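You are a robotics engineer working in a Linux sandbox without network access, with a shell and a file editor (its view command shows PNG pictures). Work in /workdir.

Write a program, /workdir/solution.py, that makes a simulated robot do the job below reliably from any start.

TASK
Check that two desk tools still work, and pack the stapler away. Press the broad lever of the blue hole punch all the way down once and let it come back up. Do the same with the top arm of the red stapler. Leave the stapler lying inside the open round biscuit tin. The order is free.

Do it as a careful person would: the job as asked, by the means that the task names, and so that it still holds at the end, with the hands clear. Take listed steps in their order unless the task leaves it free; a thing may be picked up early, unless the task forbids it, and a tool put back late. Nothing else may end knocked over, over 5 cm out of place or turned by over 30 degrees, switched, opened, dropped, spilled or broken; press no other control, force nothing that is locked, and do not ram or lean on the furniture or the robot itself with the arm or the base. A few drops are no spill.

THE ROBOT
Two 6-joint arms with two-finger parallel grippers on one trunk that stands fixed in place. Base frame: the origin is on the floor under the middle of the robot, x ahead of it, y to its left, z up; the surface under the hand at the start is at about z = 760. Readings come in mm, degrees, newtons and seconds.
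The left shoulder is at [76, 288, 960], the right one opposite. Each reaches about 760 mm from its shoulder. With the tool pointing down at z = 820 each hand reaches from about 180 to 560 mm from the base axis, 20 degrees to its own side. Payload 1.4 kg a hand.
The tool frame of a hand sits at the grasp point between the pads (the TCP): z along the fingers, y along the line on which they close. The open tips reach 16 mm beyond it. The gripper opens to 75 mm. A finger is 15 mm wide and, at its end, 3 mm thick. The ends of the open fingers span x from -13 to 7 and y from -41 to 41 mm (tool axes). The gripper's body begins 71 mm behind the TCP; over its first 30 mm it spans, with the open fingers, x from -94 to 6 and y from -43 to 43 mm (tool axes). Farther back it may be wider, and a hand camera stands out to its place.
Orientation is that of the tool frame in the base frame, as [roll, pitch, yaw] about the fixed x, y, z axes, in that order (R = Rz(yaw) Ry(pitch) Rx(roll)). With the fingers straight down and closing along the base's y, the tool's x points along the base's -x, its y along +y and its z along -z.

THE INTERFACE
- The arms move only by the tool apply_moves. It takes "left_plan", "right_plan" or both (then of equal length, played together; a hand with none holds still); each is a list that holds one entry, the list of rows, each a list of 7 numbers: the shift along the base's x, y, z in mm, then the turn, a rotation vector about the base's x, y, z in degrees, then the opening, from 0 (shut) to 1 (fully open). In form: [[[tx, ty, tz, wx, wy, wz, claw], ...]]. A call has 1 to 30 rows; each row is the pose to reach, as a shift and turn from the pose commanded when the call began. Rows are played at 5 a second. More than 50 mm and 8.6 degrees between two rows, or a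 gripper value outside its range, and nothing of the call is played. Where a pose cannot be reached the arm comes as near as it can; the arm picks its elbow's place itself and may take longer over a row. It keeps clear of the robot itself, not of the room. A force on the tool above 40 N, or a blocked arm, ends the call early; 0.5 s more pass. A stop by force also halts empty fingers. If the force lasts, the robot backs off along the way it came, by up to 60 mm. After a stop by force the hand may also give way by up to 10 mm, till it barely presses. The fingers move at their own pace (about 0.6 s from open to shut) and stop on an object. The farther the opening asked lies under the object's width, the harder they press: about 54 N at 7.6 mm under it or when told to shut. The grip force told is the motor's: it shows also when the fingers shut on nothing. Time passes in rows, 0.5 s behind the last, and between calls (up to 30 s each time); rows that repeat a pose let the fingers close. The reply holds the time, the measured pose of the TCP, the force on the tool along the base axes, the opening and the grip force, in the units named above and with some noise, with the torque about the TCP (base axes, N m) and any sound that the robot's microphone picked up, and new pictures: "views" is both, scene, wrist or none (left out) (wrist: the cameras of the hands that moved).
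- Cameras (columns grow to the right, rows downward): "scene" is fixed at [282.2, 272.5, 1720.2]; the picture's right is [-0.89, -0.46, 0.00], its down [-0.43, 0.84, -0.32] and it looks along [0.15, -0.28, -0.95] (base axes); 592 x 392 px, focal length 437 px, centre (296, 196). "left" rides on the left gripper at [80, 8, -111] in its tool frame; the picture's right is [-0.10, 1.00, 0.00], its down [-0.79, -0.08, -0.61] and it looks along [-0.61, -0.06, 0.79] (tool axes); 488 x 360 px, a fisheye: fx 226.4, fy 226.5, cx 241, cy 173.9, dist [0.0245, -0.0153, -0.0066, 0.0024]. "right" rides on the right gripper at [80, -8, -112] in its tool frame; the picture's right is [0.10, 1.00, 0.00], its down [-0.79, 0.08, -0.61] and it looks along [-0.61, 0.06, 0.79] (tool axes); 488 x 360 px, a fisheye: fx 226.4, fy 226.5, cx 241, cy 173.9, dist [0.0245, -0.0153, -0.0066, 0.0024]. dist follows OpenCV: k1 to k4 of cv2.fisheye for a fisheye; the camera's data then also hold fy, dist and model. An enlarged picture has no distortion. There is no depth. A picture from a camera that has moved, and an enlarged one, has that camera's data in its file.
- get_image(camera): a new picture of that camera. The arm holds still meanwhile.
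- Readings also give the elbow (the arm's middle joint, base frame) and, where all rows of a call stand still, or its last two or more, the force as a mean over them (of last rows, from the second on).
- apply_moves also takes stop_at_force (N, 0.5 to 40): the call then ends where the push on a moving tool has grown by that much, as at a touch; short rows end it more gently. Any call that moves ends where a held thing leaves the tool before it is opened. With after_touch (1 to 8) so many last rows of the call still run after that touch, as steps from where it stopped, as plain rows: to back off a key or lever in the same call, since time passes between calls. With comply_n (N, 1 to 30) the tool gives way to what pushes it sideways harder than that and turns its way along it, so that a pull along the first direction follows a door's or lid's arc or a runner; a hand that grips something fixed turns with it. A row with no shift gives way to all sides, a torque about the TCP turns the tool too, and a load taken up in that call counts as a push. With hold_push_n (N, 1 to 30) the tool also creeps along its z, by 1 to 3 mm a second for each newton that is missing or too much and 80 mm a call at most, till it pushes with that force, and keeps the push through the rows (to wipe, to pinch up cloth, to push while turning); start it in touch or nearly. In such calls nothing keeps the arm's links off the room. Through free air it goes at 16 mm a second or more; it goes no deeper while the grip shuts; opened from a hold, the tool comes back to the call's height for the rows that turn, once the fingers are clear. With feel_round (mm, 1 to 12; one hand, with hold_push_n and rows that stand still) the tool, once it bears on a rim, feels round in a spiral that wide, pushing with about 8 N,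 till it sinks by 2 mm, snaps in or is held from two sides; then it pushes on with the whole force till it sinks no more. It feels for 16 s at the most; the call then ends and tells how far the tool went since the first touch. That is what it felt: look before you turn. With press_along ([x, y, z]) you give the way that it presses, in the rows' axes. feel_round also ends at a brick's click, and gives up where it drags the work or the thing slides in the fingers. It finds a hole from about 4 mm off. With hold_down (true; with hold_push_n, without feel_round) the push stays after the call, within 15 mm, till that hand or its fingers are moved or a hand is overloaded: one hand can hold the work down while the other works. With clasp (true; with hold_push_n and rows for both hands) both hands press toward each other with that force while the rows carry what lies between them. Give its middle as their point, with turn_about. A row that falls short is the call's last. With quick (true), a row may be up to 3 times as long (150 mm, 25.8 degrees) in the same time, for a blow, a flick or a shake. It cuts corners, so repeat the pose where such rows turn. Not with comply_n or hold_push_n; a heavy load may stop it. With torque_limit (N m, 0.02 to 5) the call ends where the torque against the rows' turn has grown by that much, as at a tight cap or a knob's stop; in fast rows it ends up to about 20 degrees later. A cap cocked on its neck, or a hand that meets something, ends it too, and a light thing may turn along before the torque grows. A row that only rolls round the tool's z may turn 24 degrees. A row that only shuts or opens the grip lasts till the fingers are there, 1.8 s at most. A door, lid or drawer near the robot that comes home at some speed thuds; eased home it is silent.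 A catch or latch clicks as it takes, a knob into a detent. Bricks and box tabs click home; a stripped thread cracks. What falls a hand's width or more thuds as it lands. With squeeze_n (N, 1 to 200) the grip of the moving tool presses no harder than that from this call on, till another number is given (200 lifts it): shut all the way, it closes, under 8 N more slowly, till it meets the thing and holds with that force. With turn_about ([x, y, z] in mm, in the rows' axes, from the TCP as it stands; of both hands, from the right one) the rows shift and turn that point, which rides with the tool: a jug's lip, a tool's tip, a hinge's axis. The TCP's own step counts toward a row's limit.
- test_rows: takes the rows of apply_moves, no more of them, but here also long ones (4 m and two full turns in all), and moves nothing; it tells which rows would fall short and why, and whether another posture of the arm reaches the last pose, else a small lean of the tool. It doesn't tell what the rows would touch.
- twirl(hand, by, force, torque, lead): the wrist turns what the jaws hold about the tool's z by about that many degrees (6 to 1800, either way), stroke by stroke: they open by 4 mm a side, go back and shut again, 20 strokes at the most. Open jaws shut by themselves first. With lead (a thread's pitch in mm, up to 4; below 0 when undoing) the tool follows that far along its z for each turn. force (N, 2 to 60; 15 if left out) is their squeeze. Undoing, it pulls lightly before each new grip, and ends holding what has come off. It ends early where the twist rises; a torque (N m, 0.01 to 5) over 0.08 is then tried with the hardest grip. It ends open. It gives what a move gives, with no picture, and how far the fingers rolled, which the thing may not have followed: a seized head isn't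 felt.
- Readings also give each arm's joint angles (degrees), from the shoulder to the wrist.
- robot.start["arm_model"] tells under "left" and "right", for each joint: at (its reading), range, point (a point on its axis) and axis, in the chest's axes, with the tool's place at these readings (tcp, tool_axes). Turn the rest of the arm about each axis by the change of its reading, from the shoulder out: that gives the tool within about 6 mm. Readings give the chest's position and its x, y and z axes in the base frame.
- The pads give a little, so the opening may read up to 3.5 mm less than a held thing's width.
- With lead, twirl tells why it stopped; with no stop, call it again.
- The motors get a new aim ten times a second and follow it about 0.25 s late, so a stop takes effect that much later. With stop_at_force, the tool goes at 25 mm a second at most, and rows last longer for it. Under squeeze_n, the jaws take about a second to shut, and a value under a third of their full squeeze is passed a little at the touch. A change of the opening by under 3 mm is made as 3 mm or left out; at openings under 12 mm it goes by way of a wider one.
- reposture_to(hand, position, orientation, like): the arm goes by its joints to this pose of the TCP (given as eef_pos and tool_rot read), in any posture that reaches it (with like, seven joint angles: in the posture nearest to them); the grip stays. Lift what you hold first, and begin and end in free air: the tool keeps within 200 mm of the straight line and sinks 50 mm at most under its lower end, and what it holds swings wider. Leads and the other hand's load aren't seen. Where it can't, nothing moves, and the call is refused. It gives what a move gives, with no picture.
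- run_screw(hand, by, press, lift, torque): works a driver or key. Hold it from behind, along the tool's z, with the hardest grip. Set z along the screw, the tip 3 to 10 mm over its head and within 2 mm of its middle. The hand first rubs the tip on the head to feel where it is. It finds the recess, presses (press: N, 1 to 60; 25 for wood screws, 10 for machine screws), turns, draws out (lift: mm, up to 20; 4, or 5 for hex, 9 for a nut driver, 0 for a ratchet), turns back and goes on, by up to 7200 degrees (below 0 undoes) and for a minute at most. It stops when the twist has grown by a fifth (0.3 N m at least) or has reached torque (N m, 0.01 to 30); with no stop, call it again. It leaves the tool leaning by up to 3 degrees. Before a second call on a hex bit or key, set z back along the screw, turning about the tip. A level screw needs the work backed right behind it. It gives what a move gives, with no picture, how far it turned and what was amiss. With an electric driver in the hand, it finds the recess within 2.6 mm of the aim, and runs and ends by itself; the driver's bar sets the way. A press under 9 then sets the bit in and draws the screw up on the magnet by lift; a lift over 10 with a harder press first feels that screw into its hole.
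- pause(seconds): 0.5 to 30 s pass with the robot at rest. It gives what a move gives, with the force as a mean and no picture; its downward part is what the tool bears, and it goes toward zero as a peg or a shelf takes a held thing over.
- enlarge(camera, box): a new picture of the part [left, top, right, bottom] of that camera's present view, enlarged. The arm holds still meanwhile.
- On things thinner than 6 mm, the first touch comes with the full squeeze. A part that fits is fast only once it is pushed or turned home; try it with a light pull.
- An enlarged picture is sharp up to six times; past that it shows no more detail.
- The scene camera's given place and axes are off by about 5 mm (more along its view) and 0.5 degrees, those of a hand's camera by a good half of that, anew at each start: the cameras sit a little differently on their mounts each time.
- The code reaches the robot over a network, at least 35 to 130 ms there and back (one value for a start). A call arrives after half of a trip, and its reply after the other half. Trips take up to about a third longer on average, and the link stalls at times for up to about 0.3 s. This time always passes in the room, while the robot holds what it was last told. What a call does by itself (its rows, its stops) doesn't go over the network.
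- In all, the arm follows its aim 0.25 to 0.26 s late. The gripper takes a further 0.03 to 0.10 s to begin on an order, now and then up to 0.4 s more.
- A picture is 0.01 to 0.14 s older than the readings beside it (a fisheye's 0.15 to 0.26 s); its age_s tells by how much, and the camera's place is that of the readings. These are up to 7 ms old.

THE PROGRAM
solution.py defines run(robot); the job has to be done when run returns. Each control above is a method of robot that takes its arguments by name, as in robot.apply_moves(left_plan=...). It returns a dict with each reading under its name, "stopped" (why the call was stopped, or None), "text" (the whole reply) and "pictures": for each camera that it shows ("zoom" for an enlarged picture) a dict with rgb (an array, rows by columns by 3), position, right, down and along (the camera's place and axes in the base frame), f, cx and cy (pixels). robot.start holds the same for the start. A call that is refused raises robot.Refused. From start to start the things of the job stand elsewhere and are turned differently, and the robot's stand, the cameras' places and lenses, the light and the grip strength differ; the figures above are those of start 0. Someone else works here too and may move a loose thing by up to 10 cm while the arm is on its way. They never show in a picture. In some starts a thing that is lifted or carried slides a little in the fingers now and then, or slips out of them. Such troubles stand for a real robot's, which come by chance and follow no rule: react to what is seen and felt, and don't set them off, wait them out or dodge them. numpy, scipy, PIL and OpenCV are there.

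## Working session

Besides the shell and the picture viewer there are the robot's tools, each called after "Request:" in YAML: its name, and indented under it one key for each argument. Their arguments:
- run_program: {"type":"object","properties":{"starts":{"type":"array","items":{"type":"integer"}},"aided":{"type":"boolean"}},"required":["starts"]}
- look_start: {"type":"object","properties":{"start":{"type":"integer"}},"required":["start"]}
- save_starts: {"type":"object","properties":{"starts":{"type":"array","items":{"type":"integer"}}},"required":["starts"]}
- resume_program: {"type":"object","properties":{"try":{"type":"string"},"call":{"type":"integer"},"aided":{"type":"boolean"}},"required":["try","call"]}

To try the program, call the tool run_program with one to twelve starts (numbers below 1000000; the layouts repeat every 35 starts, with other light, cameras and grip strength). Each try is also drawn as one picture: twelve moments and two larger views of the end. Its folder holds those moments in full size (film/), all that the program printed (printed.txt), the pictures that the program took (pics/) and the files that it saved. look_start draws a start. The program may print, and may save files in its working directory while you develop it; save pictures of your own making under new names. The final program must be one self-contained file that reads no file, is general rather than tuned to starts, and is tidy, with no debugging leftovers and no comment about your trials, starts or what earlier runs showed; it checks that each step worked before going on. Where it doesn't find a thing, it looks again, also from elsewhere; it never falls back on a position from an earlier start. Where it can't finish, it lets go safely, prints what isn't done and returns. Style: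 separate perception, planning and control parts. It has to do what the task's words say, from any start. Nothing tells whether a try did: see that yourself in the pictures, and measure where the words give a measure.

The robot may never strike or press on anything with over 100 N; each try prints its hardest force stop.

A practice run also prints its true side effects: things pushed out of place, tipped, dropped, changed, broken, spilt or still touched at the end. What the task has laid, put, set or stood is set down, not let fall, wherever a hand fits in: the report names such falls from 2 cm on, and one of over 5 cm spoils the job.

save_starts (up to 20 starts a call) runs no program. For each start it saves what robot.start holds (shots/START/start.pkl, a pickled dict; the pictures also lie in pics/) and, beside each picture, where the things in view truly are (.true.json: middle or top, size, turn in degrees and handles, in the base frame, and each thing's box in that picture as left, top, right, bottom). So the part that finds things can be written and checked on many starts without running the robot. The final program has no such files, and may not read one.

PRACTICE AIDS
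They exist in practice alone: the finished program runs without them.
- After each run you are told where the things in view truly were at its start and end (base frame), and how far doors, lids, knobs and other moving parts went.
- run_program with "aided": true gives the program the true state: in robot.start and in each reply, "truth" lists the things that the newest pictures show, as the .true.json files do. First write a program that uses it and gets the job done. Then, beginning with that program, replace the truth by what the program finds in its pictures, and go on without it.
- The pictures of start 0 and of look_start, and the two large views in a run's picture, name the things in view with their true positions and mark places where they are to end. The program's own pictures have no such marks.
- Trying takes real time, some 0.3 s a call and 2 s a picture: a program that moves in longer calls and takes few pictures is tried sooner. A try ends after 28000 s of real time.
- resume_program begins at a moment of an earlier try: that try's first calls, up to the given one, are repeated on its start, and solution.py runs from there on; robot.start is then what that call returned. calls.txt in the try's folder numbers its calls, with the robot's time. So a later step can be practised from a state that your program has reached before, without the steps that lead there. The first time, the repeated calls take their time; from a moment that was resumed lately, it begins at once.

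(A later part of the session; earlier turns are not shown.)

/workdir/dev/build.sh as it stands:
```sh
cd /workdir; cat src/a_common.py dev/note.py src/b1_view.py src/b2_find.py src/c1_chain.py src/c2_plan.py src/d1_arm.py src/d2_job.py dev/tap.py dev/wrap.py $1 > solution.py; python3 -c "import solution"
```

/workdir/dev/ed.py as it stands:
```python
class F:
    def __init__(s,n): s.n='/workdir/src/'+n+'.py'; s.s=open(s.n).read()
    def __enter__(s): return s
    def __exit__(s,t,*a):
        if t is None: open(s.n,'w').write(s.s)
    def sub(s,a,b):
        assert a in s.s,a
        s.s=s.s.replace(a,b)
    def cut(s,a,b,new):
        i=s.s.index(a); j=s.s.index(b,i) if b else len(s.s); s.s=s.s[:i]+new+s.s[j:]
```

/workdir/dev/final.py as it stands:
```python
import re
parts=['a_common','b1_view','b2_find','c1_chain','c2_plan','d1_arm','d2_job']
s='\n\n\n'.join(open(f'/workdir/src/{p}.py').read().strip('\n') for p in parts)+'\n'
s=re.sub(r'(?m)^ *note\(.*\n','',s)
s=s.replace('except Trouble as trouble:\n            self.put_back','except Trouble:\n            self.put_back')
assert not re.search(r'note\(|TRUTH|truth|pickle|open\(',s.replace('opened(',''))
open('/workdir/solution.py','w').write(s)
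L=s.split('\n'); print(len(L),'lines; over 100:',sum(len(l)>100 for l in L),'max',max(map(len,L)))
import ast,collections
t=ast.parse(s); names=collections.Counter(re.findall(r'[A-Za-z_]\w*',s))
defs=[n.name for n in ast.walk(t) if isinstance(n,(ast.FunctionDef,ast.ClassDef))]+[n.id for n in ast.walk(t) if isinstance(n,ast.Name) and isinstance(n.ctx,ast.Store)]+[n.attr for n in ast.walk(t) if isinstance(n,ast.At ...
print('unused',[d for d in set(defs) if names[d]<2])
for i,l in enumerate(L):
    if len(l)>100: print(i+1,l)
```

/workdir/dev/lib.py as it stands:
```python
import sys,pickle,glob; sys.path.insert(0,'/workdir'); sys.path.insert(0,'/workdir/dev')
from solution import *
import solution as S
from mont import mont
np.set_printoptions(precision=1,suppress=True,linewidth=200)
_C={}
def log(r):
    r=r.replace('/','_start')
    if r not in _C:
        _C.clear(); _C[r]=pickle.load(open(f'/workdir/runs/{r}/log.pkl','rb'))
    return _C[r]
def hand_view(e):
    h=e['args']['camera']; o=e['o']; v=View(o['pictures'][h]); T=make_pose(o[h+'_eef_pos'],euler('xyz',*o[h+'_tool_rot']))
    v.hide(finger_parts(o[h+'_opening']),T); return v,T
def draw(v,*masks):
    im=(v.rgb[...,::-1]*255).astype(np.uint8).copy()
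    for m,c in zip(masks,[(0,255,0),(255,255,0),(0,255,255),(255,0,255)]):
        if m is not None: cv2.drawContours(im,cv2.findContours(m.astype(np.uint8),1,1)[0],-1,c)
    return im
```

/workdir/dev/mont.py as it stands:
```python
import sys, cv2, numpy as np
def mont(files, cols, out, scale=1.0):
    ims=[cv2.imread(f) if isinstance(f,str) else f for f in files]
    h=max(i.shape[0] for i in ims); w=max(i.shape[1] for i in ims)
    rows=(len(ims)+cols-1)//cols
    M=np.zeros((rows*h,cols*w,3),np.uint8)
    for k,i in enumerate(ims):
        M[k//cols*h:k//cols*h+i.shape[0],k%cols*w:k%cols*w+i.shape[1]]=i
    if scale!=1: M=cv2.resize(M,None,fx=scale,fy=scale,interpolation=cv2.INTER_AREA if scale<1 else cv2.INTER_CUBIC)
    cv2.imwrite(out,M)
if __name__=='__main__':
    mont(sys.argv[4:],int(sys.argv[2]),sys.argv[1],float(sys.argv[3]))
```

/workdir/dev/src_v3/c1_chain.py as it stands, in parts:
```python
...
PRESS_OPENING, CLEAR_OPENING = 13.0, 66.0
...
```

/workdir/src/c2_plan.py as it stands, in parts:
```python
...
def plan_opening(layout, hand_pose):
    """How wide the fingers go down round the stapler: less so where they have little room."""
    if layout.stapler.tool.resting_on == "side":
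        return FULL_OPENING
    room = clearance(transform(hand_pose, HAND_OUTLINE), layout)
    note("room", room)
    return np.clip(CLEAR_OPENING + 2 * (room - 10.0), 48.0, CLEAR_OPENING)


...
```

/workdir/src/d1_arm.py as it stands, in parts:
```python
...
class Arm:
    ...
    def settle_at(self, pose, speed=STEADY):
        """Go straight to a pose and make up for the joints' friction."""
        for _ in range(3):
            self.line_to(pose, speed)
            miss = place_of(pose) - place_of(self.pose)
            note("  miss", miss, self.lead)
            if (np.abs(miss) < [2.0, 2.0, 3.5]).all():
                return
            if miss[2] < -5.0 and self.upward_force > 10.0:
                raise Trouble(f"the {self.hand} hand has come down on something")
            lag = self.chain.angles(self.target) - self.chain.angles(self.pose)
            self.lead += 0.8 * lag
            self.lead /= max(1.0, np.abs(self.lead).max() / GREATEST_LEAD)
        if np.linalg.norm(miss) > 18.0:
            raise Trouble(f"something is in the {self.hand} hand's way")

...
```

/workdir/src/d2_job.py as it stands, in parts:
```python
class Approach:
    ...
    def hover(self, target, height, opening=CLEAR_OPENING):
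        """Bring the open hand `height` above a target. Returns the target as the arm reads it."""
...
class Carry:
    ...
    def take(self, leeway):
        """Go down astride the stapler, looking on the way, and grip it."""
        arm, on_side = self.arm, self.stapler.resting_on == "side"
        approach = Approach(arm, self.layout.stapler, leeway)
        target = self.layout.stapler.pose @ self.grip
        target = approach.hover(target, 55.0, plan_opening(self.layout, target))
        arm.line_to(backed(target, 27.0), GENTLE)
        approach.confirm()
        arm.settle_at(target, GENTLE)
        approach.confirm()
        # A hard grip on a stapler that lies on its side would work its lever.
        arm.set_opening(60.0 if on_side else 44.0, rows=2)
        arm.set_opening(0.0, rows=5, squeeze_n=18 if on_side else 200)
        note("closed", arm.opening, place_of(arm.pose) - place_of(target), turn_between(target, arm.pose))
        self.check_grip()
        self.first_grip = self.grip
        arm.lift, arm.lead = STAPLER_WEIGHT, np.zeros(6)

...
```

Request:
resume_program:
  try: "031_start4070"
  call: 130
  aided: true

```text
start 4070: the program ran to its end; ended at 286 s after 91 calls; force stops 0; side effects: none; picture: runs/036_start4070/film.png
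truly, at the start (base frame, mm): hole punch lever middle [480.0, 0.0, 818.0], turned to -0.0 degrees (shut 0.0, open 16.0); stapler arm middle [546.0, -143.0, 801.0], turned to -0.0 degrees (shut 0.0, open 9.0); stapler middle [545.0, -144.0, 776.0], turned 57.0 degrees; biscuit tin middle [474.0, 208.0, 802.0], turned -35.0 degrees; hole punch middle [490.0, 0.0, 779.0], turned -90.0 degrees; grey board middle [695.0, -155.0, 761.0], turned -4.0 degrees; ruler middle [680.0, -560.0, 761.0], turned -88.0 degrees; eraser middle [680.0, 10.0, 766.0], turned -65.0 degrees; iron weight middle [828.0, -288.0, 799.0], turned -90.0 degrees
truly, at the end (base frame, mm): hole punch lever middle [482.0, 0.0, 818.0], turned to -0.0 degrees (shut 0.0, open 16.0); stapler arm middle [464.0, 213.0, 782.0], turned to -0.0 degrees (shut 0.0, open 9.0); stapler middle [487.0, 203.0, 783.0], turned 70.0 degrees; biscuit tin middle [476.0, 209.0, 802.0], turned -36.0 degrees; lid middle [470.0, 480.0, 777.0], turned -90.0 degrees; ruler middle [680.0, -560.0, 761.0], turned -88.0 degrees
truly, parts that move: hole punch lever turns from 0 (shut) to 16 (open) degrees: -0 at the start, -0 to -0 on the way, -0 at the end; stapler arm turns from 0 (shut) to 9 (open) degrees: -0 at the start, -0 to 9 on the way, -0 at the end
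Setback: the stapler is not where it was.
Done.
```

```bash
cd /workdir; python3 dev/final.py; grep -v "locate\|overlap" runs/036_*/notes.txt | cut -c1-130 | head -60
```

```text
1397 lines; over 100: 0 max 100
unused []
  4 survey [[490.9  -9.7 179.3] [402.7 -55.4 104.7] [479.1 201.4   0. ]] back
  4 options [[10.59 left True] [17.82 left False] [26.57 left False] [21.26 right True] [15.27 right False] [22.73 right False]]
  4 plan left [15.  0. 50.] [-13.8   0.  -55.3] [479.1 201.4 764. ] 170.00 True
  4 room -2.77
  8 sight stapler [10.6  4.4 -3.7 -1.2  5.8  0.5] 1.16
  9   miss [ 1.3  1.4 -4.4] [0. 0. 0. 0. 0. 0.]
 10   miss [ 0.2 -0.1 -2.4] [ 0.3  0.9 -0.7  0.5  0.5  0.4]
 12 sight stapler [ 8.2  7.8 -5.3 -1.9  5.7  0.6] 1.09
 13   miss [ 1.5 -0.8  7.2] [ 0.3  0.9 -0.7  0.5  0.5  0.4]
 14   miss [-0.6 -1.   3.3] [ 0.3 -0.3  0.  -0.2  0.4  0.4]
 17 sight stapler [-0.7 -2.7  1.4  0.8  0.6 -0.5] 1.02
 18   miss [  1.6  -5.9 -21.4] [ 0.3 -0.3  0.  -0.2  0.4  0.4]
 19    [call 19 t=196.5] None [heard: thud]
 19   miss [  3.5  -2.2 -14.6] [-0.2  1.6  0.4 -2.8 -0.2  0.1]
 20   miss [ 1.5 10.6 -7.8] [-0.2  2.2  0.5 -3.5 -0.5  0.1]
 22 sight stapler [-9.5  2.6  7.2  2.1 -2.3 -1.1] 2.48
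 22 SETBACK the stapler is not where it was
 29 survey [[ 493.3   -9.8 -179.4] [407.3 -57.6  91.2] [479.1 201.3   0. ]] side
 29 options [[24.37 left True] [36.66 left False] [44.81 left False] [inf right True] [26.73 right False] [31.05 right False]]
 29 plan left [-15.   -0.   22.1] [ -0.   0. -57.] [479.1 201.3 764. ] -110.00 True
 33 sight stapler [-1.5  6.7  0.3 -0.5 -3.3 -0.5] 0.71
 34   miss [ 0.3  0.7 -4.2] [0. 0. 0. 0. 0. 0.]
 35   miss [-0.7 -0.6 -0.9] [-0.1  0.6 -0.3  0.1 -0.5  0.2]
 37 sight stapler [-0.3  4.6  1.   0.1 -1.7 -0.6] 0.70
 38   miss [-0.2 -1.7 -0.4] [-0.1  0.6 -0.3  0.1 -0.5  0.2]
 41 sight stapler [ 1.2  0.6  0.9 -0.4  1.5  0.2] 0.65
 42   miss [-0.5  1.9 -4.3] [-0.1  0.6 -0.3  0.1 -0.5  0.2]
 43   miss [-0.2  1.5  0.4] [ 0.1  0.3  0.9 -0.8 -0.1  0.3]
 45 sight stapler [ 1.5  1.   0.3 -1.7 -0.8  0.1] 0.82
 47 closed 55.60 [-2.1 -0.7 -1.1] [-3.2 -3.  -0.1]
 49 sight stapler [ 1.4  0.9 -6.6 -0.  -0.4 -1.4] 0.26
 49 held [-1.4  0.9 -6.6] 55.60 [[395.00 -50.00 779.00] -87.00 91 [759.00 798.00]]
 50   miss [ 1.  -0.1  5.6] [0. 0. 0. 0. 0. 0.]
 51   miss [0.4 0.  1.4] [-0.  -0.7  0.4 -0.1 -0.2  0.4]
 53 sight stapler [ 1.6  0.5 -5.4 -0.  -0.6 -1.3] 0.28
 53 held [-1.6  0.5 -5.4] 55.40 [[397.00 -50.00 804.00] -89.00 90 [783.00 824.00]]
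 54   miss [-2.8  0.1 -2.8] [-0.  -0.7  0.4 -0.1 -0.2  0.4]
 55   miss [-0.  -0.2 -0.3] [-0.2 -0.6  0.6  0.1 -0.3 -0. ]
 57 sight stapler [ 2.5  1.1 -1.4  0.  -0.4 -1.3] 0.27
 57 held [-2.5  1.1 -1.4] 55.40 [[397.00 -52.00 926.00] -89.00 84 [897.00 956.00]]
 60   miss [3.2 3.  1.5] [-0.2 -0.6  0.6  0.1 -0.3 -0. ]
 61   miss [ 2.  -0.7  1.5] [ 0.2 -0.5  0.2 -0.  -0.  -0.1]
 62   miss [ 0.5 -0.2  0.3] [ 0.3 -0.5 -0.1 -0.1  0.2  0.1]
 64 sight stapler [ 2.5  2.1  4.8  0.  -1.3 -2.1] 0.57
 64 held [-2.5  2.1  4.8] 55.40 [[490.00 205.00 923.00] 70.00 97 [900.00 945.00]]
 64 sight tin [-5.6  2.1 -1.4  0.2  0.3 -0. ] 0.53
 65   miss [-1.6 -1.1 -2. ] [ 0.3 -0.5 -0.1 -0.1  0.2  0.1]
 67 sight stapler [ 2.6  2.7  6.3  0.  -1.5 -1.9] 0.64
 67 held [-2.6  2.7  6.3] 55.40 [[488.00 204.00 907.00] 70.00 97 [884.00 930.00]]
 67 sight tin [-5.4  2.1 -1.6  0.   0.5 -0. ] 0.51
 68   miss [-2.6 -0.6 -6.7] [ 0.3 -0.5 -0.1 -0.1  0.2  0.1]
 69   miss [-0.3 -0.2 -2.3] [ 0.3 -0.1  0.6 -0.5  0.5  0.4]
 71 sight stapler [ 2.6  2.6  5.9  0.  -1.6 -2. ] 0.62
 71 held [-2.6  2.6  5.9] 55.40 [[487.00 203.00 893.00] 70.00 97 [869.00 916.00]]
 71 sight tin [-5.   1.8 -1.   0.6  0.8 -0. ] 0.49
 72   miss [-2.2  0.  -8.1] [ 0.3 -0.1  0.6 -0.5  0.5  0.4]
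 73   miss [1.5 0.  0.7] [ 0.2  1.   0.3 -0.3  0.4  0.4]
 75 sight stapler [ 2.4  2.7  6.2  0.  -1.6 -2. ] 0.57
 75 held [-2.4  2.7  6.2] 55.40 [[486.00 203.00 836.00] 70.00 96 [813.00 860.00]]
 76   miss [-0.8 -0.6 -1.1] [ 0.2  1.   0.3 -0.3  0.4  0.4]
```

```bash
cd /workdir; sh dev/build.sh; cd dev; python3 - <<'EOF'
from lib import *
import re
R=[]
for f in sum([sorted(glob.glob(f'../runs/{r}_*/notes.txt')) for r in ('015','018','028','033','035','036')],[]):
    r=f.split('/')[2]; L=log(r)
    for l in open(f):
        if ' miss ' in l:
            i=int(l.split()[0]); v=[float(x) for x in re.findall(r'-?\d+\.\d*',l)]; e=L[i]; h='left' if 'left_plan' in e['args'] else 'right'
            R.append((v[2],e['o'][h+'_force'][2],r,i))
print(len(R))
for r in sorted(R)[:22]: print(r)
print('forces, miss<-5', sorted((r[1] for r in R if r[0]<-5 and r[2][:3] not in('035','036')))[-8:])
EOF
```

```text
1197
(-35.8, 10.6, '035_start4070', 91)
(-24.2, 8.0, '035_start4070', 18)
(-22.3, -1.7, '018_start75', 137)
(-21.4, 5.7, '036_start4070', 18)
(-21.0, -0.2, '033_start109', 123)
(-19.5, -3.5, '033_start103', 70)
(-18.5, -2.8, '018_start78', 130)
(-18.3, -2.7, '033_start104', 93)
(-17.9, -2.0, '015_start49', 116)
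(-17.6, -0.8, '033_start106', 108)
(-17.6, 0.1, '033_start103', 42)
(-17.3, -5.3, '018_start81', 118)
(-16.9, -4.8, '018_start84', 91)
(-16.5, -0.2, '033_start106', 95)
(-16.4, -3.8, '033_start108', 84)
(-15.9, 0.1, '033_start104', 107)
(-15.5, -3.1, '018_start77', 126)
(-15.2, 0.1, '033_start105', 101)
(-15.0, 1.6, '018_start86', 91)
(-14.8, -3.6, '033_start100', 68)
(-14.8, -3.2, '015_start49', 103)
(-14.7, 4.5, '035_start4070', 38)
forces, miss<-5 [2.1, 2.2, 2.3, 2.3, 2.4, 2.4, 2.4, 2.4]
```

```bash
cd /workdir/dev; python3 - <<'EOF'
from ed import *
with F('d1_arm') as f:
    f.sub('if miss[2] < -5.0 and self.upward_force > 10.0:','if miss[2] < -5.0 and self.upward_force > 70.0 / -miss[2]:')
with F('c2_plan') as f:
    f.sub('48.0, CLEAR_OPENING)','53.0, CLEAR_OPENING)')
with F('d2_job') as f:
    f.sub('approach.hover(target, 55.0, plan_opening(self.layout, target))','approach.hover(target, 89.0 - self.grip[2, 3], plan_opening(self.layout, target))')
EOF
cd ..; python3 dev/final.py; sh dev/build.sh dev/hook8.py
```

```text
1397 lines; over 100: 0 max 100
unused []
```

Request:
resume_program:
  try: "031_start4070"
  call: 130
  aided: true

```text
start 4070: the program ran to its end; ended at 280 s after 80 calls; force stops 0; side effects: none; picture: runs/037_start4070/film.png
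truly, at the start (base frame, mm): hole punch lever middle [480.0, 0.0, 818.0], turned to -0.0 degrees (shut 0.0, open 16.0); stapler arm middle [546.0, -143.0, 801.0], turned to -0.0 degrees (shut 0.0, open 9.0); stapler middle [545.0, -144.0, 776.0], turned 57.0 degrees; biscuit tin middle [474.0, 208.0, 802.0], turned -35.0 degrees; hole punch middle [490.0, 0.0, 779.0], turned -90.0 degrees; grey board middle [695.0, -155.0, 761.0], turned -4.0 degrees; ruler middle [680.0, -560.0, 761.0], turned -88.0 degrees; eraser middle [680.0, 10.0, 766.0], turned -65.0 degrees; iron weight middle [828.0, -288.0, 799.0], turned -90.0 degrees
truly, at the end (base frame, mm): hole punch lever middle [481.0, 1.0, 818.0], turned to -0.0 degrees (shut 0.0, open 16.0); stapler arm middle [418.0, -45.0, 778.0], turned to -0.0 degrees (shut 0.0, open 9.0); stapler middle [393.0, -45.0, 779.0], turned -86.0 degrees; biscuit tin middle [474.0, 208.0, 802.0], turned -35.0 degrees; lid middle [470.0, 480.0, 777.0], turned -90.0 degrees; ruler middle [680.0, -560.0, 761.0], turned -88.0 degrees
truly, parts that move: hole punch lever turns from 0 (shut) to 16 (open) degrees: -0 at the start, -0 to 5.8 on the way, -0 at the end; stapler arm turns from 0 (shut) to 9 (open) degrees: -0 at the start, -0 to 1.3 on the way, -0 at the end
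Setback: the left hand has come down on something.
Setback: a pose is out of reach.
Setback: the right hand has come down on something.
Not done: putting the stapler into the tin.
```

```bash
cd /workdir; python3 dev/final.py; grep -v "locate\|overlap" runs/037_*/notes.txt | cut -c1-110 | awk 'NR<22 || !/miss|sight/' | head -48
```

```text
1397 lines; over 100: 0 max 100
unused []
  4 survey [[490.9  -9.7 179.3] [402.7 -55.4 104.7] [479.1 201.4   0. ]] back
  4 options [[10.59 left True] [17.82 left False] [26.57 left False] [21.26 right True] [15.27 right False] [2
  4 plan left [15.  0. 50.] [-13.8   0.  -55.3] [479.1 201.4 764. ] 170.00 True
  4 room -2.77
  8 sight stapler [ 9.6  5.  -3.2 -1.3  5.9  0.4] 1.15
  9   miss [ 1.   2.  -5.4] [0. 0. 0. 0. 0. 0.]
 10   miss [ 0.3 -0.2  0.1] [ 0.3  0.8 -0.4  0.3  0.5  0.4]
 12 sight stapler [ 7.   6.7 -3.  -1.   6.1  0.4] 0.92
 13   miss [-1.1  0.3  0.2] [ 0.3  0.8 -0.4  0.3  0.5  0.4]
 16 sight stapler [-0.6 -0.9 -0.6 -0.2  0.3  0. ] 0.85
 17   miss [  5.7  -4.2 -10.9] [ 0.3  0.8 -0.4  0.3  0.5  0.4]
 18   miss [  4.8  -3.8 -10. ] [ 0.1  1.5  0.1 -2.2 -0.4  0.3]
 18 SETBACK the left hand has come down on something
 24 survey [[491.8  -9.7 179.8] [404.7 -50.4  92.9] [479.1 201.4   0. ]] side
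 24 options [[38.29 left True] [53.88 left False] [58.66 left False] [inf right True] [28.06 right False] [32.
 24 plan right [-15.   -0.   22.1] [ 13.8  -0.  -55.3] [ 422. -140.  760.] 110.00 False
 28 sight stapler [-6.4  3.7  0.2  0.5 -1.4  0.7] 0.77
 29   miss [-1.8  2.3 -1.8] [0. 0. 0. 0. 0. 0.]
 30   miss [-1.2  1.4 -1. ] [ 0.3  0.1  0.3 -0.4 -0.1  0.3]
 32 sight stapler [-8.3  5.  -0.2  0.7 -3.3  0.9] 0.65
 33   miss [2.4 0.  5.2] [ 0.3  0.1  0.3 -0.4 -0.1  0.3]
 45 closed 54.60 [4.8 1.5 4.3] [ 0.5 -1.1 -0.1]
 47 held [ 2.  -6.1 -1.9] 54.60 [[392.00 -45.00 779.00] -86.00 91 [759.00 798.00]]
 47 carry 2.58 15.47 17.14
 47 TROUBLE in carry a pose is out of reach 54.60 [[392.00 -45.00 779.00] -86.00 91 [759.00 798.00]]
 51   lower 798.20 798.80 -1.60 [[394.00 -43.00 791.00] -86.00 91 [771.00 810.00]]
 52   lower 798.80 788.90 -0.40 [[389.00 -51.00 780.00] -86.00 92 [759.00 802.00]]
 53   lower 788.90 788.20 -1.40 [[396.00 -44.00 780.00] -86.00 90 [760.00 800.00]]
 54   lower 788.20 786.60 2.10 [[395.00 -45.00 779.00] -86.00 91 [760.00 798.00]]
 57 released [[393.00 -45.00 779.00] -86.00 91 [759.00 798.00]]
 58 SETBACK a pose is out of reach
 63 survey [[ 492.2   -9.5 -179.9] [403.  -51.3  93.5] [479.1 201.4   0. ]] side
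 63 options [[38.00 left True] [53.54 left False] [58.32 left False] [42.73 right True] [19.93 right False] [2
 63 plan right [-15.   -0.   22.1] [ 13.8   0.  -55.3] [ 422. -164.  760.] -70.00 False
 76 SETBACK the right hand has come down on something
```

```bash
cd /workdir && python3 dev/final.py && wc -l solution.py && ls . dev | head -120
```

```text
1397 lines; over 100: 0 max 100
unused []
1396 solution.py
.:
dev
pics
runs
shots
solution.py
src
start0

dev:
base.py
bfing.py
build.sh
bundle.py
bundle2.py
bundle3.py
col.py
e1.py
e2.py
e3.py
e4.py
ed.py
final.py
final_v1.py
final_v2.py
final_v3.py
grip.py
hook1.py
hook2.py
hook3.py
hook4.py
hook5.py
hook6.py
hook7.py
hook8.py
k.py
kin.py
lev.pkl
lib.py
lst.py
m1.png
m2.png
m_hole.png
m_stap.png
mkset.py
mont.py
note.py
o1.txt
o2.txt
pic.py
scenes.pkl
set1.pkl
src_before_tidy
src_v3
stiff.py
t1.py
t10.py
t11.py
t12.py
t13.py
t14.py
t15.py
t16.py
t17.py
t18.py
t19.py
t2.py
t20.py
t21.py
t22.py
t23.py
t24.py
t25.py
t26.py
t27.py
t28.py
t3.py
t4.py
t5.py
t6.py
t7.py
t8.py
t9.py
tap.py
tips.py
v1.py
wrap.py
```

```bash
cd /workdir && sed -n 1,520p solution.py
```

```text
"""Test the hole punch and the stapler, and leave the stapler in the biscuit tin.

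The scene camera finds the things; a hand's camera then finds them again from
close by, relative to the fingers, just before each touch. Where no single arm
reaches both the stapler and the tin, one arm sets it down for the other.
Lengths are in mm, angles in degrees, forces in N; poses are 4 x 4 matrices.
"""
import re
from contextlib import suppress
from dataclasses import dataclass, replace
from itertools import product

import cv2
import numpy as np
from scipy import ndimage
from scipy.optimize import least_squares
from scipy.spatial.transform import Rotation

HANDS = ("left", "right")
TABLE_Z = 760.0
FULL_OPENING = 75.0
TIN_RADIUS, TIN_HEIGHT, TIN_FLOOR = 97.5, 85.0, 4.0
WORK_AREA = np.array([[170.0, -620.0], [790.0, 620.0]])  # least and greatest x and y


class Trouble(Exception):
    """A step of the job did not work."""


# =============================================================================
# Geometry
# =============================================================================

def euler(order, *angles):
    angles = np.stack(np.broadcast_arrays(*angles), -1).astype(float)
    turns = Rotation.from_euler(order, angles.reshape(-1, len(order)), degrees=True)
    return turns.as_matrix().reshape(angles.shape[:-1] + (3, 3))


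def turn_matrix(vector):
    vector = np.asarray(vector, float)
    turns = Rotation.from_rotvec(vector.reshape(-1, 3), degrees=True)
    return turns.as_matrix().reshape(vector.shape[:-1] + (3, 3))


def turn_between(start, end):
    """The rotation vector, about the base axes, from one pose to another."""
    turn = end[..., :3, :3] @ np.swapaxes(start[..., :3, :3], -1, -2)
    return Rotation.from_matrix(turn).as_rotvec(degrees=True)


def make_pose(position, rotation=np.eye(3)):
    position = np.asarray(position, float)
    pose = np.zeros(np.broadcast_shapes(position.shape[:-1], rotation.shape[:-2]) + (4, 4))
    pose[..., :3, :3], pose[..., :3, 3], pose[..., 3, 3] = rotation, position, 1.0
    return pose


def table_pose(x, y, yaw=0.0, height=0.0):
    position = np.stack(np.broadcast_arrays(x, y, TABLE_Z + height), -1)
    return make_pose(position, euler("Z", yaw))


def tool_pose(position, heading, tilt):
    """Fingers down, then leant by `tilt` toward `heading`; they close across it."""
    return make_pose(position, euler("ZY", heading, 180.0 - np.asarray(tilt)))


def place_of(pose):
    return pose[..., :3, 3]


def yaw_of(pose):
    return np.degrees(np.arctan2(pose[..., 1, 0], pose[..., 0, 0]))


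def wrapped(angle):
    return (angle + 180.0) % 360.0 - 180.0


def shifted(pose, shift):
    return make_pose(place_of(pose) + shift, pose[..., :3, :3])


def raised(pose, height):
    return shifted(pose, np.multiply.outer(height, [0.0, 0.0, 1.0]))


def at_level(pose, z):
    return raised(pose, z - pose[2, 3])


def backed(pose, height):
    """A hand's pose drawn back along its fingers until it is `height` higher."""
    return shifted(pose, height * pose[:3, 2] / pose[2, 2])


def turned(pose, vector):
    return make_pose(place_of(pose), turn_matrix(vector) @ pose[..., :3, :3])


def transform(pose, points):
    return np.asarray(points) @ np.swapaxes(pose[..., :3, :3], -1, -2) + pose[..., None, :3, 3]


def distance(one, other):
    return np.linalg.norm(place_of(one) - place_of(other), axis=-1)


def between(start, end, count=25):
    """Poses on the straight way from one pose to another, both included."""
    share = np.linspace(0.0, 1.0, count)[:, None]
    line = shifted(start, share * (place_of(end) - place_of(start)))
    return turned(line, share * turn_between(start, end))


def unit(vectors):
    return vectors / (np.linalg.norm(vectors, axis=-1, keepdims=True) + 1e-9)


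# =============================================================================
# Perception
# =============================================================================

class View:
    """A picture with its camera model and colour classes."""

    def __init__(self, picture):
        self.origin = np.array(picture["position"], float)
        self.axes = np.array([picture[name] for name in ("right", "down", "along")], float)
        self.focal = np.array([picture["f"], picture.get("fy", picture["f"])])
        self.centre = np.array([picture["cx"], picture["cy"]]) - 0.5
        self.fisheye = picture.get("model") == "fisheye"
        if self.fisheye:
            self.angles = np.linspace(0.0, 1.7, 200)
            self.radii = self.angles * np.polyval([*picture["dist"][::-1], 1.0], self.angles**2)
        self.rgb = cv2.GaussianBlur(np.asarray(picture["rgb"], np.float32) / 255, (0, 0), 0.8)
        self.size = np.array(self.rgb.shape[1::-1])
        self.hidden = np.zeros(self.rgb.shape[:2], bool)
        self.contrast = cv2.morphologyEx(np.sqrt(self.rgb), cv2.MORPH_GRADIENT, disc(2)).sum(-1)

        hue, saturation, self.brightness = cv2.split(cv2.cvtColor(self.rgb, cv2.COLOR_RGB2HSV))
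        hue, chroma = wrapped(hue), saturation * self.brightness
        self.masks = {
            "red": (hue > -25) & (hue < 11) & (saturation > 0.3) & (chroma > 0.12),
            "blue": (hue > -165) & (hue < -105) & (saturation > 0.18) & (chroma > 0.07),
            "black": (chroma < 0.13) & (self.brightness < 0.55),
            "wood": (hue >= 11) & (hue < 38) & (saturation > 0.5) & (chroma > 0.1),
        }

    def pixels(self, points):
        local = (np.asarray(points) - self.origin) @ self.axes.T
        if not self.fisheye:
            return self.centre + self.focal * local[..., :2] / local[..., 2:]
        angle = np.arctan2(np.linalg.norm(local[..., :2], axis=-1), local[..., 2])
        radius = np.interp(angle, self.angles, self.radii)
        return self.centre + self.focal * unit(local[..., :2]) * radius[..., None]

    def rays(self, pixels):
        flat = (np.asarray(pixels, float) - self.centre) / self.focal
        radius = np.linalg.norm(flat, axis=-1, keepdims=True)
        angle = np.interp(radius, self.radii, self.angles) if self.fisheye else np.arctan(radius)
        return np.concatenate([unit(flat) * np.sin(angle), np.cos(angle)], -1) @ self.axes

    def at_height(self, pixels, height):
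        """Where the pixels' rays meet the level `height` above the table."""
        rays = self.rays(pixels)
        drop = TABLE_Z + height - self.origin[2]
        return self.origin + rays * drop / np.minimum(rays[..., 2:], -0.02)

    def sample(self, image, points, outside=0.0):
        """The values of an image of this view at points in the room."""
        pixels = np.moveaxis(self.pixels(points), -1, 0)[::-1]
        return ndimage.map_coordinates(np.asarray(image, np.float32), pixels, order=1, cval=outside)

    def colours(self, points):
        return np.stack([self.sample(plane, points) for plane in cv2.split(self.rgb)], -1)

    def shows(self, points):
        return self.sample(self.hidden, points, outside=1.0) == 0.0

    def crisp(self, border):
        """Those pixels of a border that lie on an edge, and not where a colour fades into glare."""
        contrast = ndimage.map_coordinates(self.contrast, border.T[::-1], order=1)
        return border[contrast >= 0.4 * np.percentile([0.0, *contrast], 60)]

    def scale_at(self, point):
        """Pixels per mm."""
        return self.focal[0] / np.linalg.norm(point - self.origin)

    def hide(self, parts, pose):
        """Leave out the pixels in which known convex parts block the view."""
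        self.hidden |= grown(silhouette(self, parts, pose), 6)


def disc(radius):
    return cv2.getStructuringElement(cv2.MORPH_ELLIPSE, (2 * int(radius) + 1,) * 2)


def opened(mask, radius):
    return cv2.morphologyEx(mask.astype(np.uint8), cv2.MORPH_OPEN, disc(radius)) > 0


def closed(mask, radius):
    return ~opened(~mask, radius)


def grown(mask, radius):
    return cv2.dilate(mask.astype(np.uint8), disc(radius)) > 0


def without_specks(mask, least_area):
    labels, _ = ndimage.label(mask)
    return mask & (np.bincount(labels.ravel())[labels] >= least_area)


def border_pixels(mask, usable, most=250):
    """Points halfway between usable pixels inside and outside a mask."""
    across = np.argwhere((mask[:, 1:] != mask[:, :-1]) & usable[:, 1:]) + [0.0, 0.5]
    down = np.argwhere((mask[1:] != mask[:-1]) & usable[1:]) + [0.5, 0.0]
    points = np.concatenate([across, down])[:, ::-1]
    return np.random.default_rng(0).permutation(points)[:most]


def mirrored(half):
    half = np.array(half, float)
    return np.concatenate([half, half * [1, -1, 1]])


def slab(length, width, radius, height):
    """Corners of a plate with rounded corners that lies on the table."""
    arc = np.radians([0, 45, 90])
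    corner = np.column_stack([np.cos(arc), np.sin(arc)]) * radius + [length / 2, width / 2] - radius
    return mirrored([(side * x, y, z) for x, y in corner for side in (1, -1) for z in (1, height)])


def outline_gaps(parts, pose, origin, rays):
    """How far each ray passes outside (+) or inside (-) the outline of convex parts."""
    reach = np.linalg.norm(transform(pose, parts[0]).mean(0) - origin)
    gaps = []
    for part in parts:
        corners = transform(pose, part) - origin
        ahead = unit(unit(corners).mean(0))
        side = unit(np.cross(ahead, np.eye(3)[np.abs(ahead).argmin()]))
        flat = corners @ np.array([side, np.cross(ahead, side)]).T / (corners @ ahead)[:, None]
        ring = corners[cv2.convexHull(flat.astype(np.float32), returnPoints=False)[:, 0]]
        gaps.append((rays @ unit(np.cross(np.roll(ring, -1, 0), ring)).T).max(1))
    return reach * np.min(gaps, axis=0)


def silhouette(view, parts, pose):
    """The pixels that convex parts cover."""
    mask = np.zeros(view.size[::-1], np.uint8)
    for part in parts:
        corners = transform(pose, part)
        points = ((corners + corners[:, None]) / 2).reshape(-1, 3)
        cv2.fillConvexPoly(mask, cv2.convexHull(view.pixels(points).round().astype(np.int32)), 1)
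    return mask > 0


def finger_sections(opening):
    """Corners of cuts through the two fingers from tip to root, in the tool frame."""
    cuts = [(15, -8, 3), (-3, -17, 6), (-20, -28, 12), (-40, -45, 20), (-60, -90, 26)]
    return np.array([[[(x, side * (opening / 2 + y), z) for x in (back, 7) for y in (0, thickness)]
                      for z, back, thickness in cuts] for side in (1, -1)])


def finger_parts(opening):
    sections = finger_sections(opening)
    return np.concatenate([sections[:, :-1], sections[:, 1:]], axis=2).reshape(-1, 8, 3)


@dataclass(frozen=True, eq=False)
class DeskTool:
    """A lever tool as convex parts; x points to the lever's free end, z up from its foot."""

    name: str
    colour: str
    painted: list  # the coloured parts, the lever first
    foot: np.ndarray
    hinge: np.ndarray
    swing: float  # how far the lever goes down
    press_point: np.ndarray
    resting_on: str = "foot"  # or "side" or "back"

    @property
    def corners(self):
        return np.concatenate([*self.painted, self.foot])

    def lever_motion(self, share):
        """What moves the lever down by a share of its whole way."""
        return make_pose(self.hinge, euler("Y", share * self.swing)) @ make_pose(-self.hinge)

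    def pressed(self):
        lever = transform(self.lever_motion(1.0), self.painted[0])
        return replace(self, painted=[lever, *self.painted[1:]])


STAPLER_BACK = mirrored([(-64.5, 10.5, 42), (-0.5, 10.5, 56), (37.5, 9.5, 58.5), (62.5, 9, 57.5)])
STAPLER_FLANKS = mirrored([(-71.5, 9, 26.5), (-72, 9, 37), (-67, 17, 29), (-68, 16.5, 35.5),
                           (-1, 18.5, 41), (5.5, 17.5, 50.5), (43.5, 17.5, 45.5), (39, 18, 51),
                           (63.5, 15, 46), (62, 15.5, 52), (68.5, 7, 45), (68, 6, 54)])

STAPLER = DeskTool(
    name="stapler", colour="red", painted=[np.concatenate([STAPLER_BACK, STAPLER_FLANKS])],
    foot=slab(150, 38, 11, 6.5), hinge=np.array([-59.0, 0.0, 24.0]), swing=9.0,
    press_point=np.array([46.0, 0.0, 57.0]))

PUNCH = DeskTool(
    name="hole punch", colour="blue",
    painted=[mirrored([(-32.5, 53, 33.5), (-31, 51, 35.5), (3, 53, 58), (-1, 54.5, 48),
                       (44.5, 53, 70), (45.5, 53, 60.5), (48, 26.5, 70.5), (49.5, 29.5, 59),
                       (20.5, 30, 69.5)]),
             mirrored([(-43, 51, 11), (-44.5, 51, 30.5), (-38, 47, 37), (1, 52, 13.5),
                       (-5, 51, 35.5)])],
    foot=slab(105, 115, 9, 10), hinge=np.array([-29.0, 0.0, 34.0]), swing=16.0,
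    press_point=np.array([34.0, 0.0, 71.0]))


def toppled_stapler(side):
    """What shows of the stapler when it lies on its side."""
    fall = make_pose([0, 26 * side, 19], euler("X", 90 * side))
    flank = np.array([(-75.5, 7, 26), (-70, 13, 38.5), (-65.5, 16.5, 29.5), (60, 16.5, 46),
                      (67.5, 6, 42.5), (68.5, 10, 53)]) * [1, side, 1]
    return replace(STAPLER, painted=[transform(fall, np.concatenate([STAPLER_BACK, flank]))],
                   foot=transform(fall, STAPLER.foot), resting_on="side")


def overturned_stapler():
    """What shows of the stapler when it lies on its back: its foot and lever swap places."""
    fall = make_pose([0, 0, 56], euler("YX", -8, 180))
    return replace(STAPLER, colour="black", painted=[transform(fall, STAPLER.foot)],
                   foot=transform(fall, STAPLER.painted[0]), resting_on="back")


WAYS_TO_LIE = {PUNCH: [PUNCH],
               STAPLER: [STAPLER, toppled_stapler(1), toppled_stapler(-1), overturned_stapler()]}


@dataclass
class Placed:
    """A tool where it stands, lies or is held."""

    tool: DeskTool
    pose: np.ndarray
    on_table: bool = True


@dataclass
class Sighting:
    """Where a picture shows a thing, against a guess."""

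    change: np.ndarray  # a shift, then a rotation vector about a pivot
    pose: np.ndarray
    misfit: float


LEVER_HEIGHT = 45.0  # about where a tool's coloured patch lies above the table
WORST_MISFIT, WORST_CLOSE_MISFIT = 1.6, 2.2  # from close by, glare spoils more of an outline
NO_CHANGE = np.zeros(6)
RESTING_SPREAD = np.array([20.0, 20.0, 6.0, 2.0, 2.0, 6.0])  # likely changes, in base axes
UNMOVED_SPREAD = np.array([4.0, 4.0, 1.0, 0.2, 0.2, 3.0])  # since a sighting from the same place
HELD_SPREAD = np.array([8.0, 3.0, 10.0, 1.0, 2.0, 1.5])  # in tool axes


def displaced(pose, pivot, change):
    motion = make_pose([0, 0, 0], turn_matrix(change[3:])) @ make_pose(change[:3])
    return pivot @ motion @ np.linalg.inv(pivot) @ pose


def solve(gaps, change, spread, tolerance):
    """The change that closes most gaps, ignores those far beyond tolerance and stays likely."""
    def errors(values):
        gap = gaps(values) / tolerance
        return np.concatenate([0.5 * np.sign(gap) * np.sqrt(np.log1p(gap**2)), values / spread])
    return least_squares(errors, change, x_scale=np.minimum(spread, 5.0), max_nfev=25,
                         ftol=1e-3).x


def largest_patches(mask, scale):
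    """Masks of the largest patches in a mask, without thin streaks."""
    mask = ndimage.binary_fill_holes(closed(opened(mask, 1), max(1, 3 * scale)))
    labels, count = ndimage.label(opened(mask, max(2, 6 * scale)))
    order = 1 + np.argsort(-np.bincount(labels.ravel(), minlength=count + 1)[1:])
    return [grown(labels == label, 3 * scale) & mask for label in order[:8]]


def patches_anywhere(view, kind):
    """The colour and mask of each patch on the table that may be a tool, by its size."""
    scale = view.scale_at(view.at_height(view.size / 2, LEVER_HEIGHT))
    for colour in dict.fromkeys(tool.colour for tool in WAYS_TO_LIE[kind]):
        for patch in largest_patches(view.masks[colour], scale):
            middle = view.at_height(np.argwhere(patch).mean(0)[::-1], LEVER_HEIGHT)
            size = patch.sum() / view.scale_at(middle)**2 / np.ptp(kind.foot, axis=0)[:2].prod()
            if 0.25 < size < 1.8 and (middle[:2] == np.clip(middle[:2], *WORK_AREA)).all():
                yield colour, patch


def patch_near(view, tool, pose):
    """The patch that has a tool's colour, and about its place and size at a pose; or None."""
    scale = view.scale_at(place_of(pose))
    expected = silhouette(view, tool.painted, pose)
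    nearby = ndimage.distance_transform_edt(~expected) < 25.0 * scale
    mask = view.masks[tool.colour]
    if tool.colour == "black":  # so are the hand and much of the room
        mask = mask & nearby & ~view.hidden
    least, most = 0.3 * (expected & ~view.hidden).sum(), 3 * expected.sum()
    for patch in largest_patches(mask, scale):
        if nearby[patch].any() and least < patch.sum() < most:
            return patch
    return None


def fit_tool(view, patch, guess, pivot, spread, change):
    """Fit a tool's model to the outlines of its coloured patch and of its foot on the wood.

    The misfit is the mean distance left between the outlines.
    """
    tool = guess.tool
    outlines = [(tool.painted, view.rays(view.crisp(border_pixels(patch, ~view.hidden))))]

    def gaps(values):
        pose = displaced(guess.pose, pivot, values)
        return np.hstack([outline_gaps(parts, pose, view.origin, rays) for parts, rays in outlines])

    for tolerance in (2.5,) if change.any() else (12.0, 2.5):
        change = solve(gaps, change, spread, tolerance)
    if guess.on_table:
        pose = displaced(guess.pose, pivot, change)
        scale = view.scale_at(place_of(pose))
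        around = grown(silhouette(view, [tool.foot], pose), 7 * scale) & ~grown(patch, 2 + scale)
        wood = without_specks(opened(view.masks["wood"], 1), (25 * scale)**2)
        border = border_pixels(wood, around & ~view.hidden, most=120)
        outlines.append(([tool.foot], view.rays(border)))
    change = solve(gaps, change, spread, 1.0)
    mean_gap = np.minimum(np.abs([4.0, *gaps(change)]), 4.0).mean()
    surprise = 0.004 * ((change / spread)**2).sum()
    return Sighting(change, displaced(guess.pose, pivot, change), mean_gap + surprise)


def onto_table(view, pose, height=0.0):
    """Slide a pose along the line of sight until it is `height` above the table."""
    return make_pose(view.at_height(view.pixels(place_of(pose)), height), pose[:3, :3])


def resting_guesses(view, kind, colour, patch):
    """The ways in which a tool might rest so as to show a patch."""
    pixels = np.argwhere(patch)[:, ::-1]
    from_above = view.at_height(pixels, LEVER_HEIGHT)[:, :2]
    _, (length, width), angle = cv2.minAreaRect(from_above.astype(np.float32))
    yaws = angle + 90.0 * (width > length) + np.arange(0, 360, 180 if kind is STAPLER else 90)
    for tool, yaw in product(WAYS_TO_LIE[kind], yaws):
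        if tool.colour == colour:
            middle = np.concatenate(tool.painted).mean(0)
            x, y, _ = view.at_height(pixels.mean(0), middle[2])
            yield Placed(tool, table_pose(x, y, yaw) @ make_pose(-middle * [1, 1, 0]))


def unmistakable(view, patch, tool, pose):
    """Many things are black, so a black patch must fill the tool's outline as seen from above."""
    if tool.colour != "black":
        return True
    outline = silhouette(view, tool.painted, pose)
    overlap = (outline & patch & view.masks[tool.colour]).sum() / (outline | patch).sum()
    return not view.fisheye and overlap > 0.87 and view.shows(transform(pose, tool.corners)).all()


def locate_tool(view, kind):
    """A tool that rests anywhere in the picture, or None."""
    slant = 3.0 if view.fisheye else 0.6
    spread = np.array([30.0, 30.0, 10.0, slant, slant, 20.0])
    best, least = None, WORST_MISFIT
    for colour, patch in patches_anywhere(view, kind):
        if best is not None:
            break
        for guess in resting_guesses(view, kind, colour, patch):
            tool, pivot = guess.tool, make_pose(place_of(guess.pose))
            seen = fit_tool(view, patch, guess, pivot, spread, NO_CHANGE)
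            if seen.misfit < least and unmistakable(view, patch, tool, seen.pose):
                pose = onto_table(view, seen.pose)
                best, least = Placed(tool, table_pose(*pose[:2, 3], yaw_of(pose))), seen.misfit
    return best


def sight_tool(view, expected, pivot, spread, change=NO_CHANGE):
    """Where a hand's camera sees a tool that is expected at a pose, or None."""
    patch = patch_near(view, expected.tool, displaced(expected.pose, pivot, change))
    if patch is None:
        return None
    seen = fit_tool(view, patch, expected, pivot, spread, change)
    return seen if seen.misfit < WORST_CLOSE_MISFIT else None


def plan_grid(low, high, step, height=0.0):
    """Points on a level above the table, indexed by x and y."""
    x, y = np.meshgrid(*(np.arange(a, b, step) for a, b in zip(low, high)), indexing="ij")
    return np.stack([x, y, np.full_like(x, TABLE_Z + height)], -1)


def spokes(count):
    angles = np.linspace(0.0, 2 * np.pi, count, endpoint=False)
    return np.column_stack([np.cos(angles), np.sin(angles), np.zeros(count)])


def rim_candidates(view, low, high, height, count):
    """Middles of circles of the tin's size that have an edge all round and no wood inside."""
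    step, border = 3.0, 36
    grid = plan_grid(low - step * border, high + step * border, step, height)
    colours = view.colours(grid)
    metal = 1.0 - view.sample(view.masks["wood"], grid, outside=1.0)

    def at(image, offset):
        i, j = border + np.round(offset[:2] / step).astype(int)
        return image[i:i + image.shape[0] - 2 * border, j:j + image.shape[1] - 2 * border]

    def contrast(point, way):
        return np.abs(at(colours, point + way) - at(colours, point - way)).sum(-1)

    score = 0.0
    for spoke in spokes(60):
```

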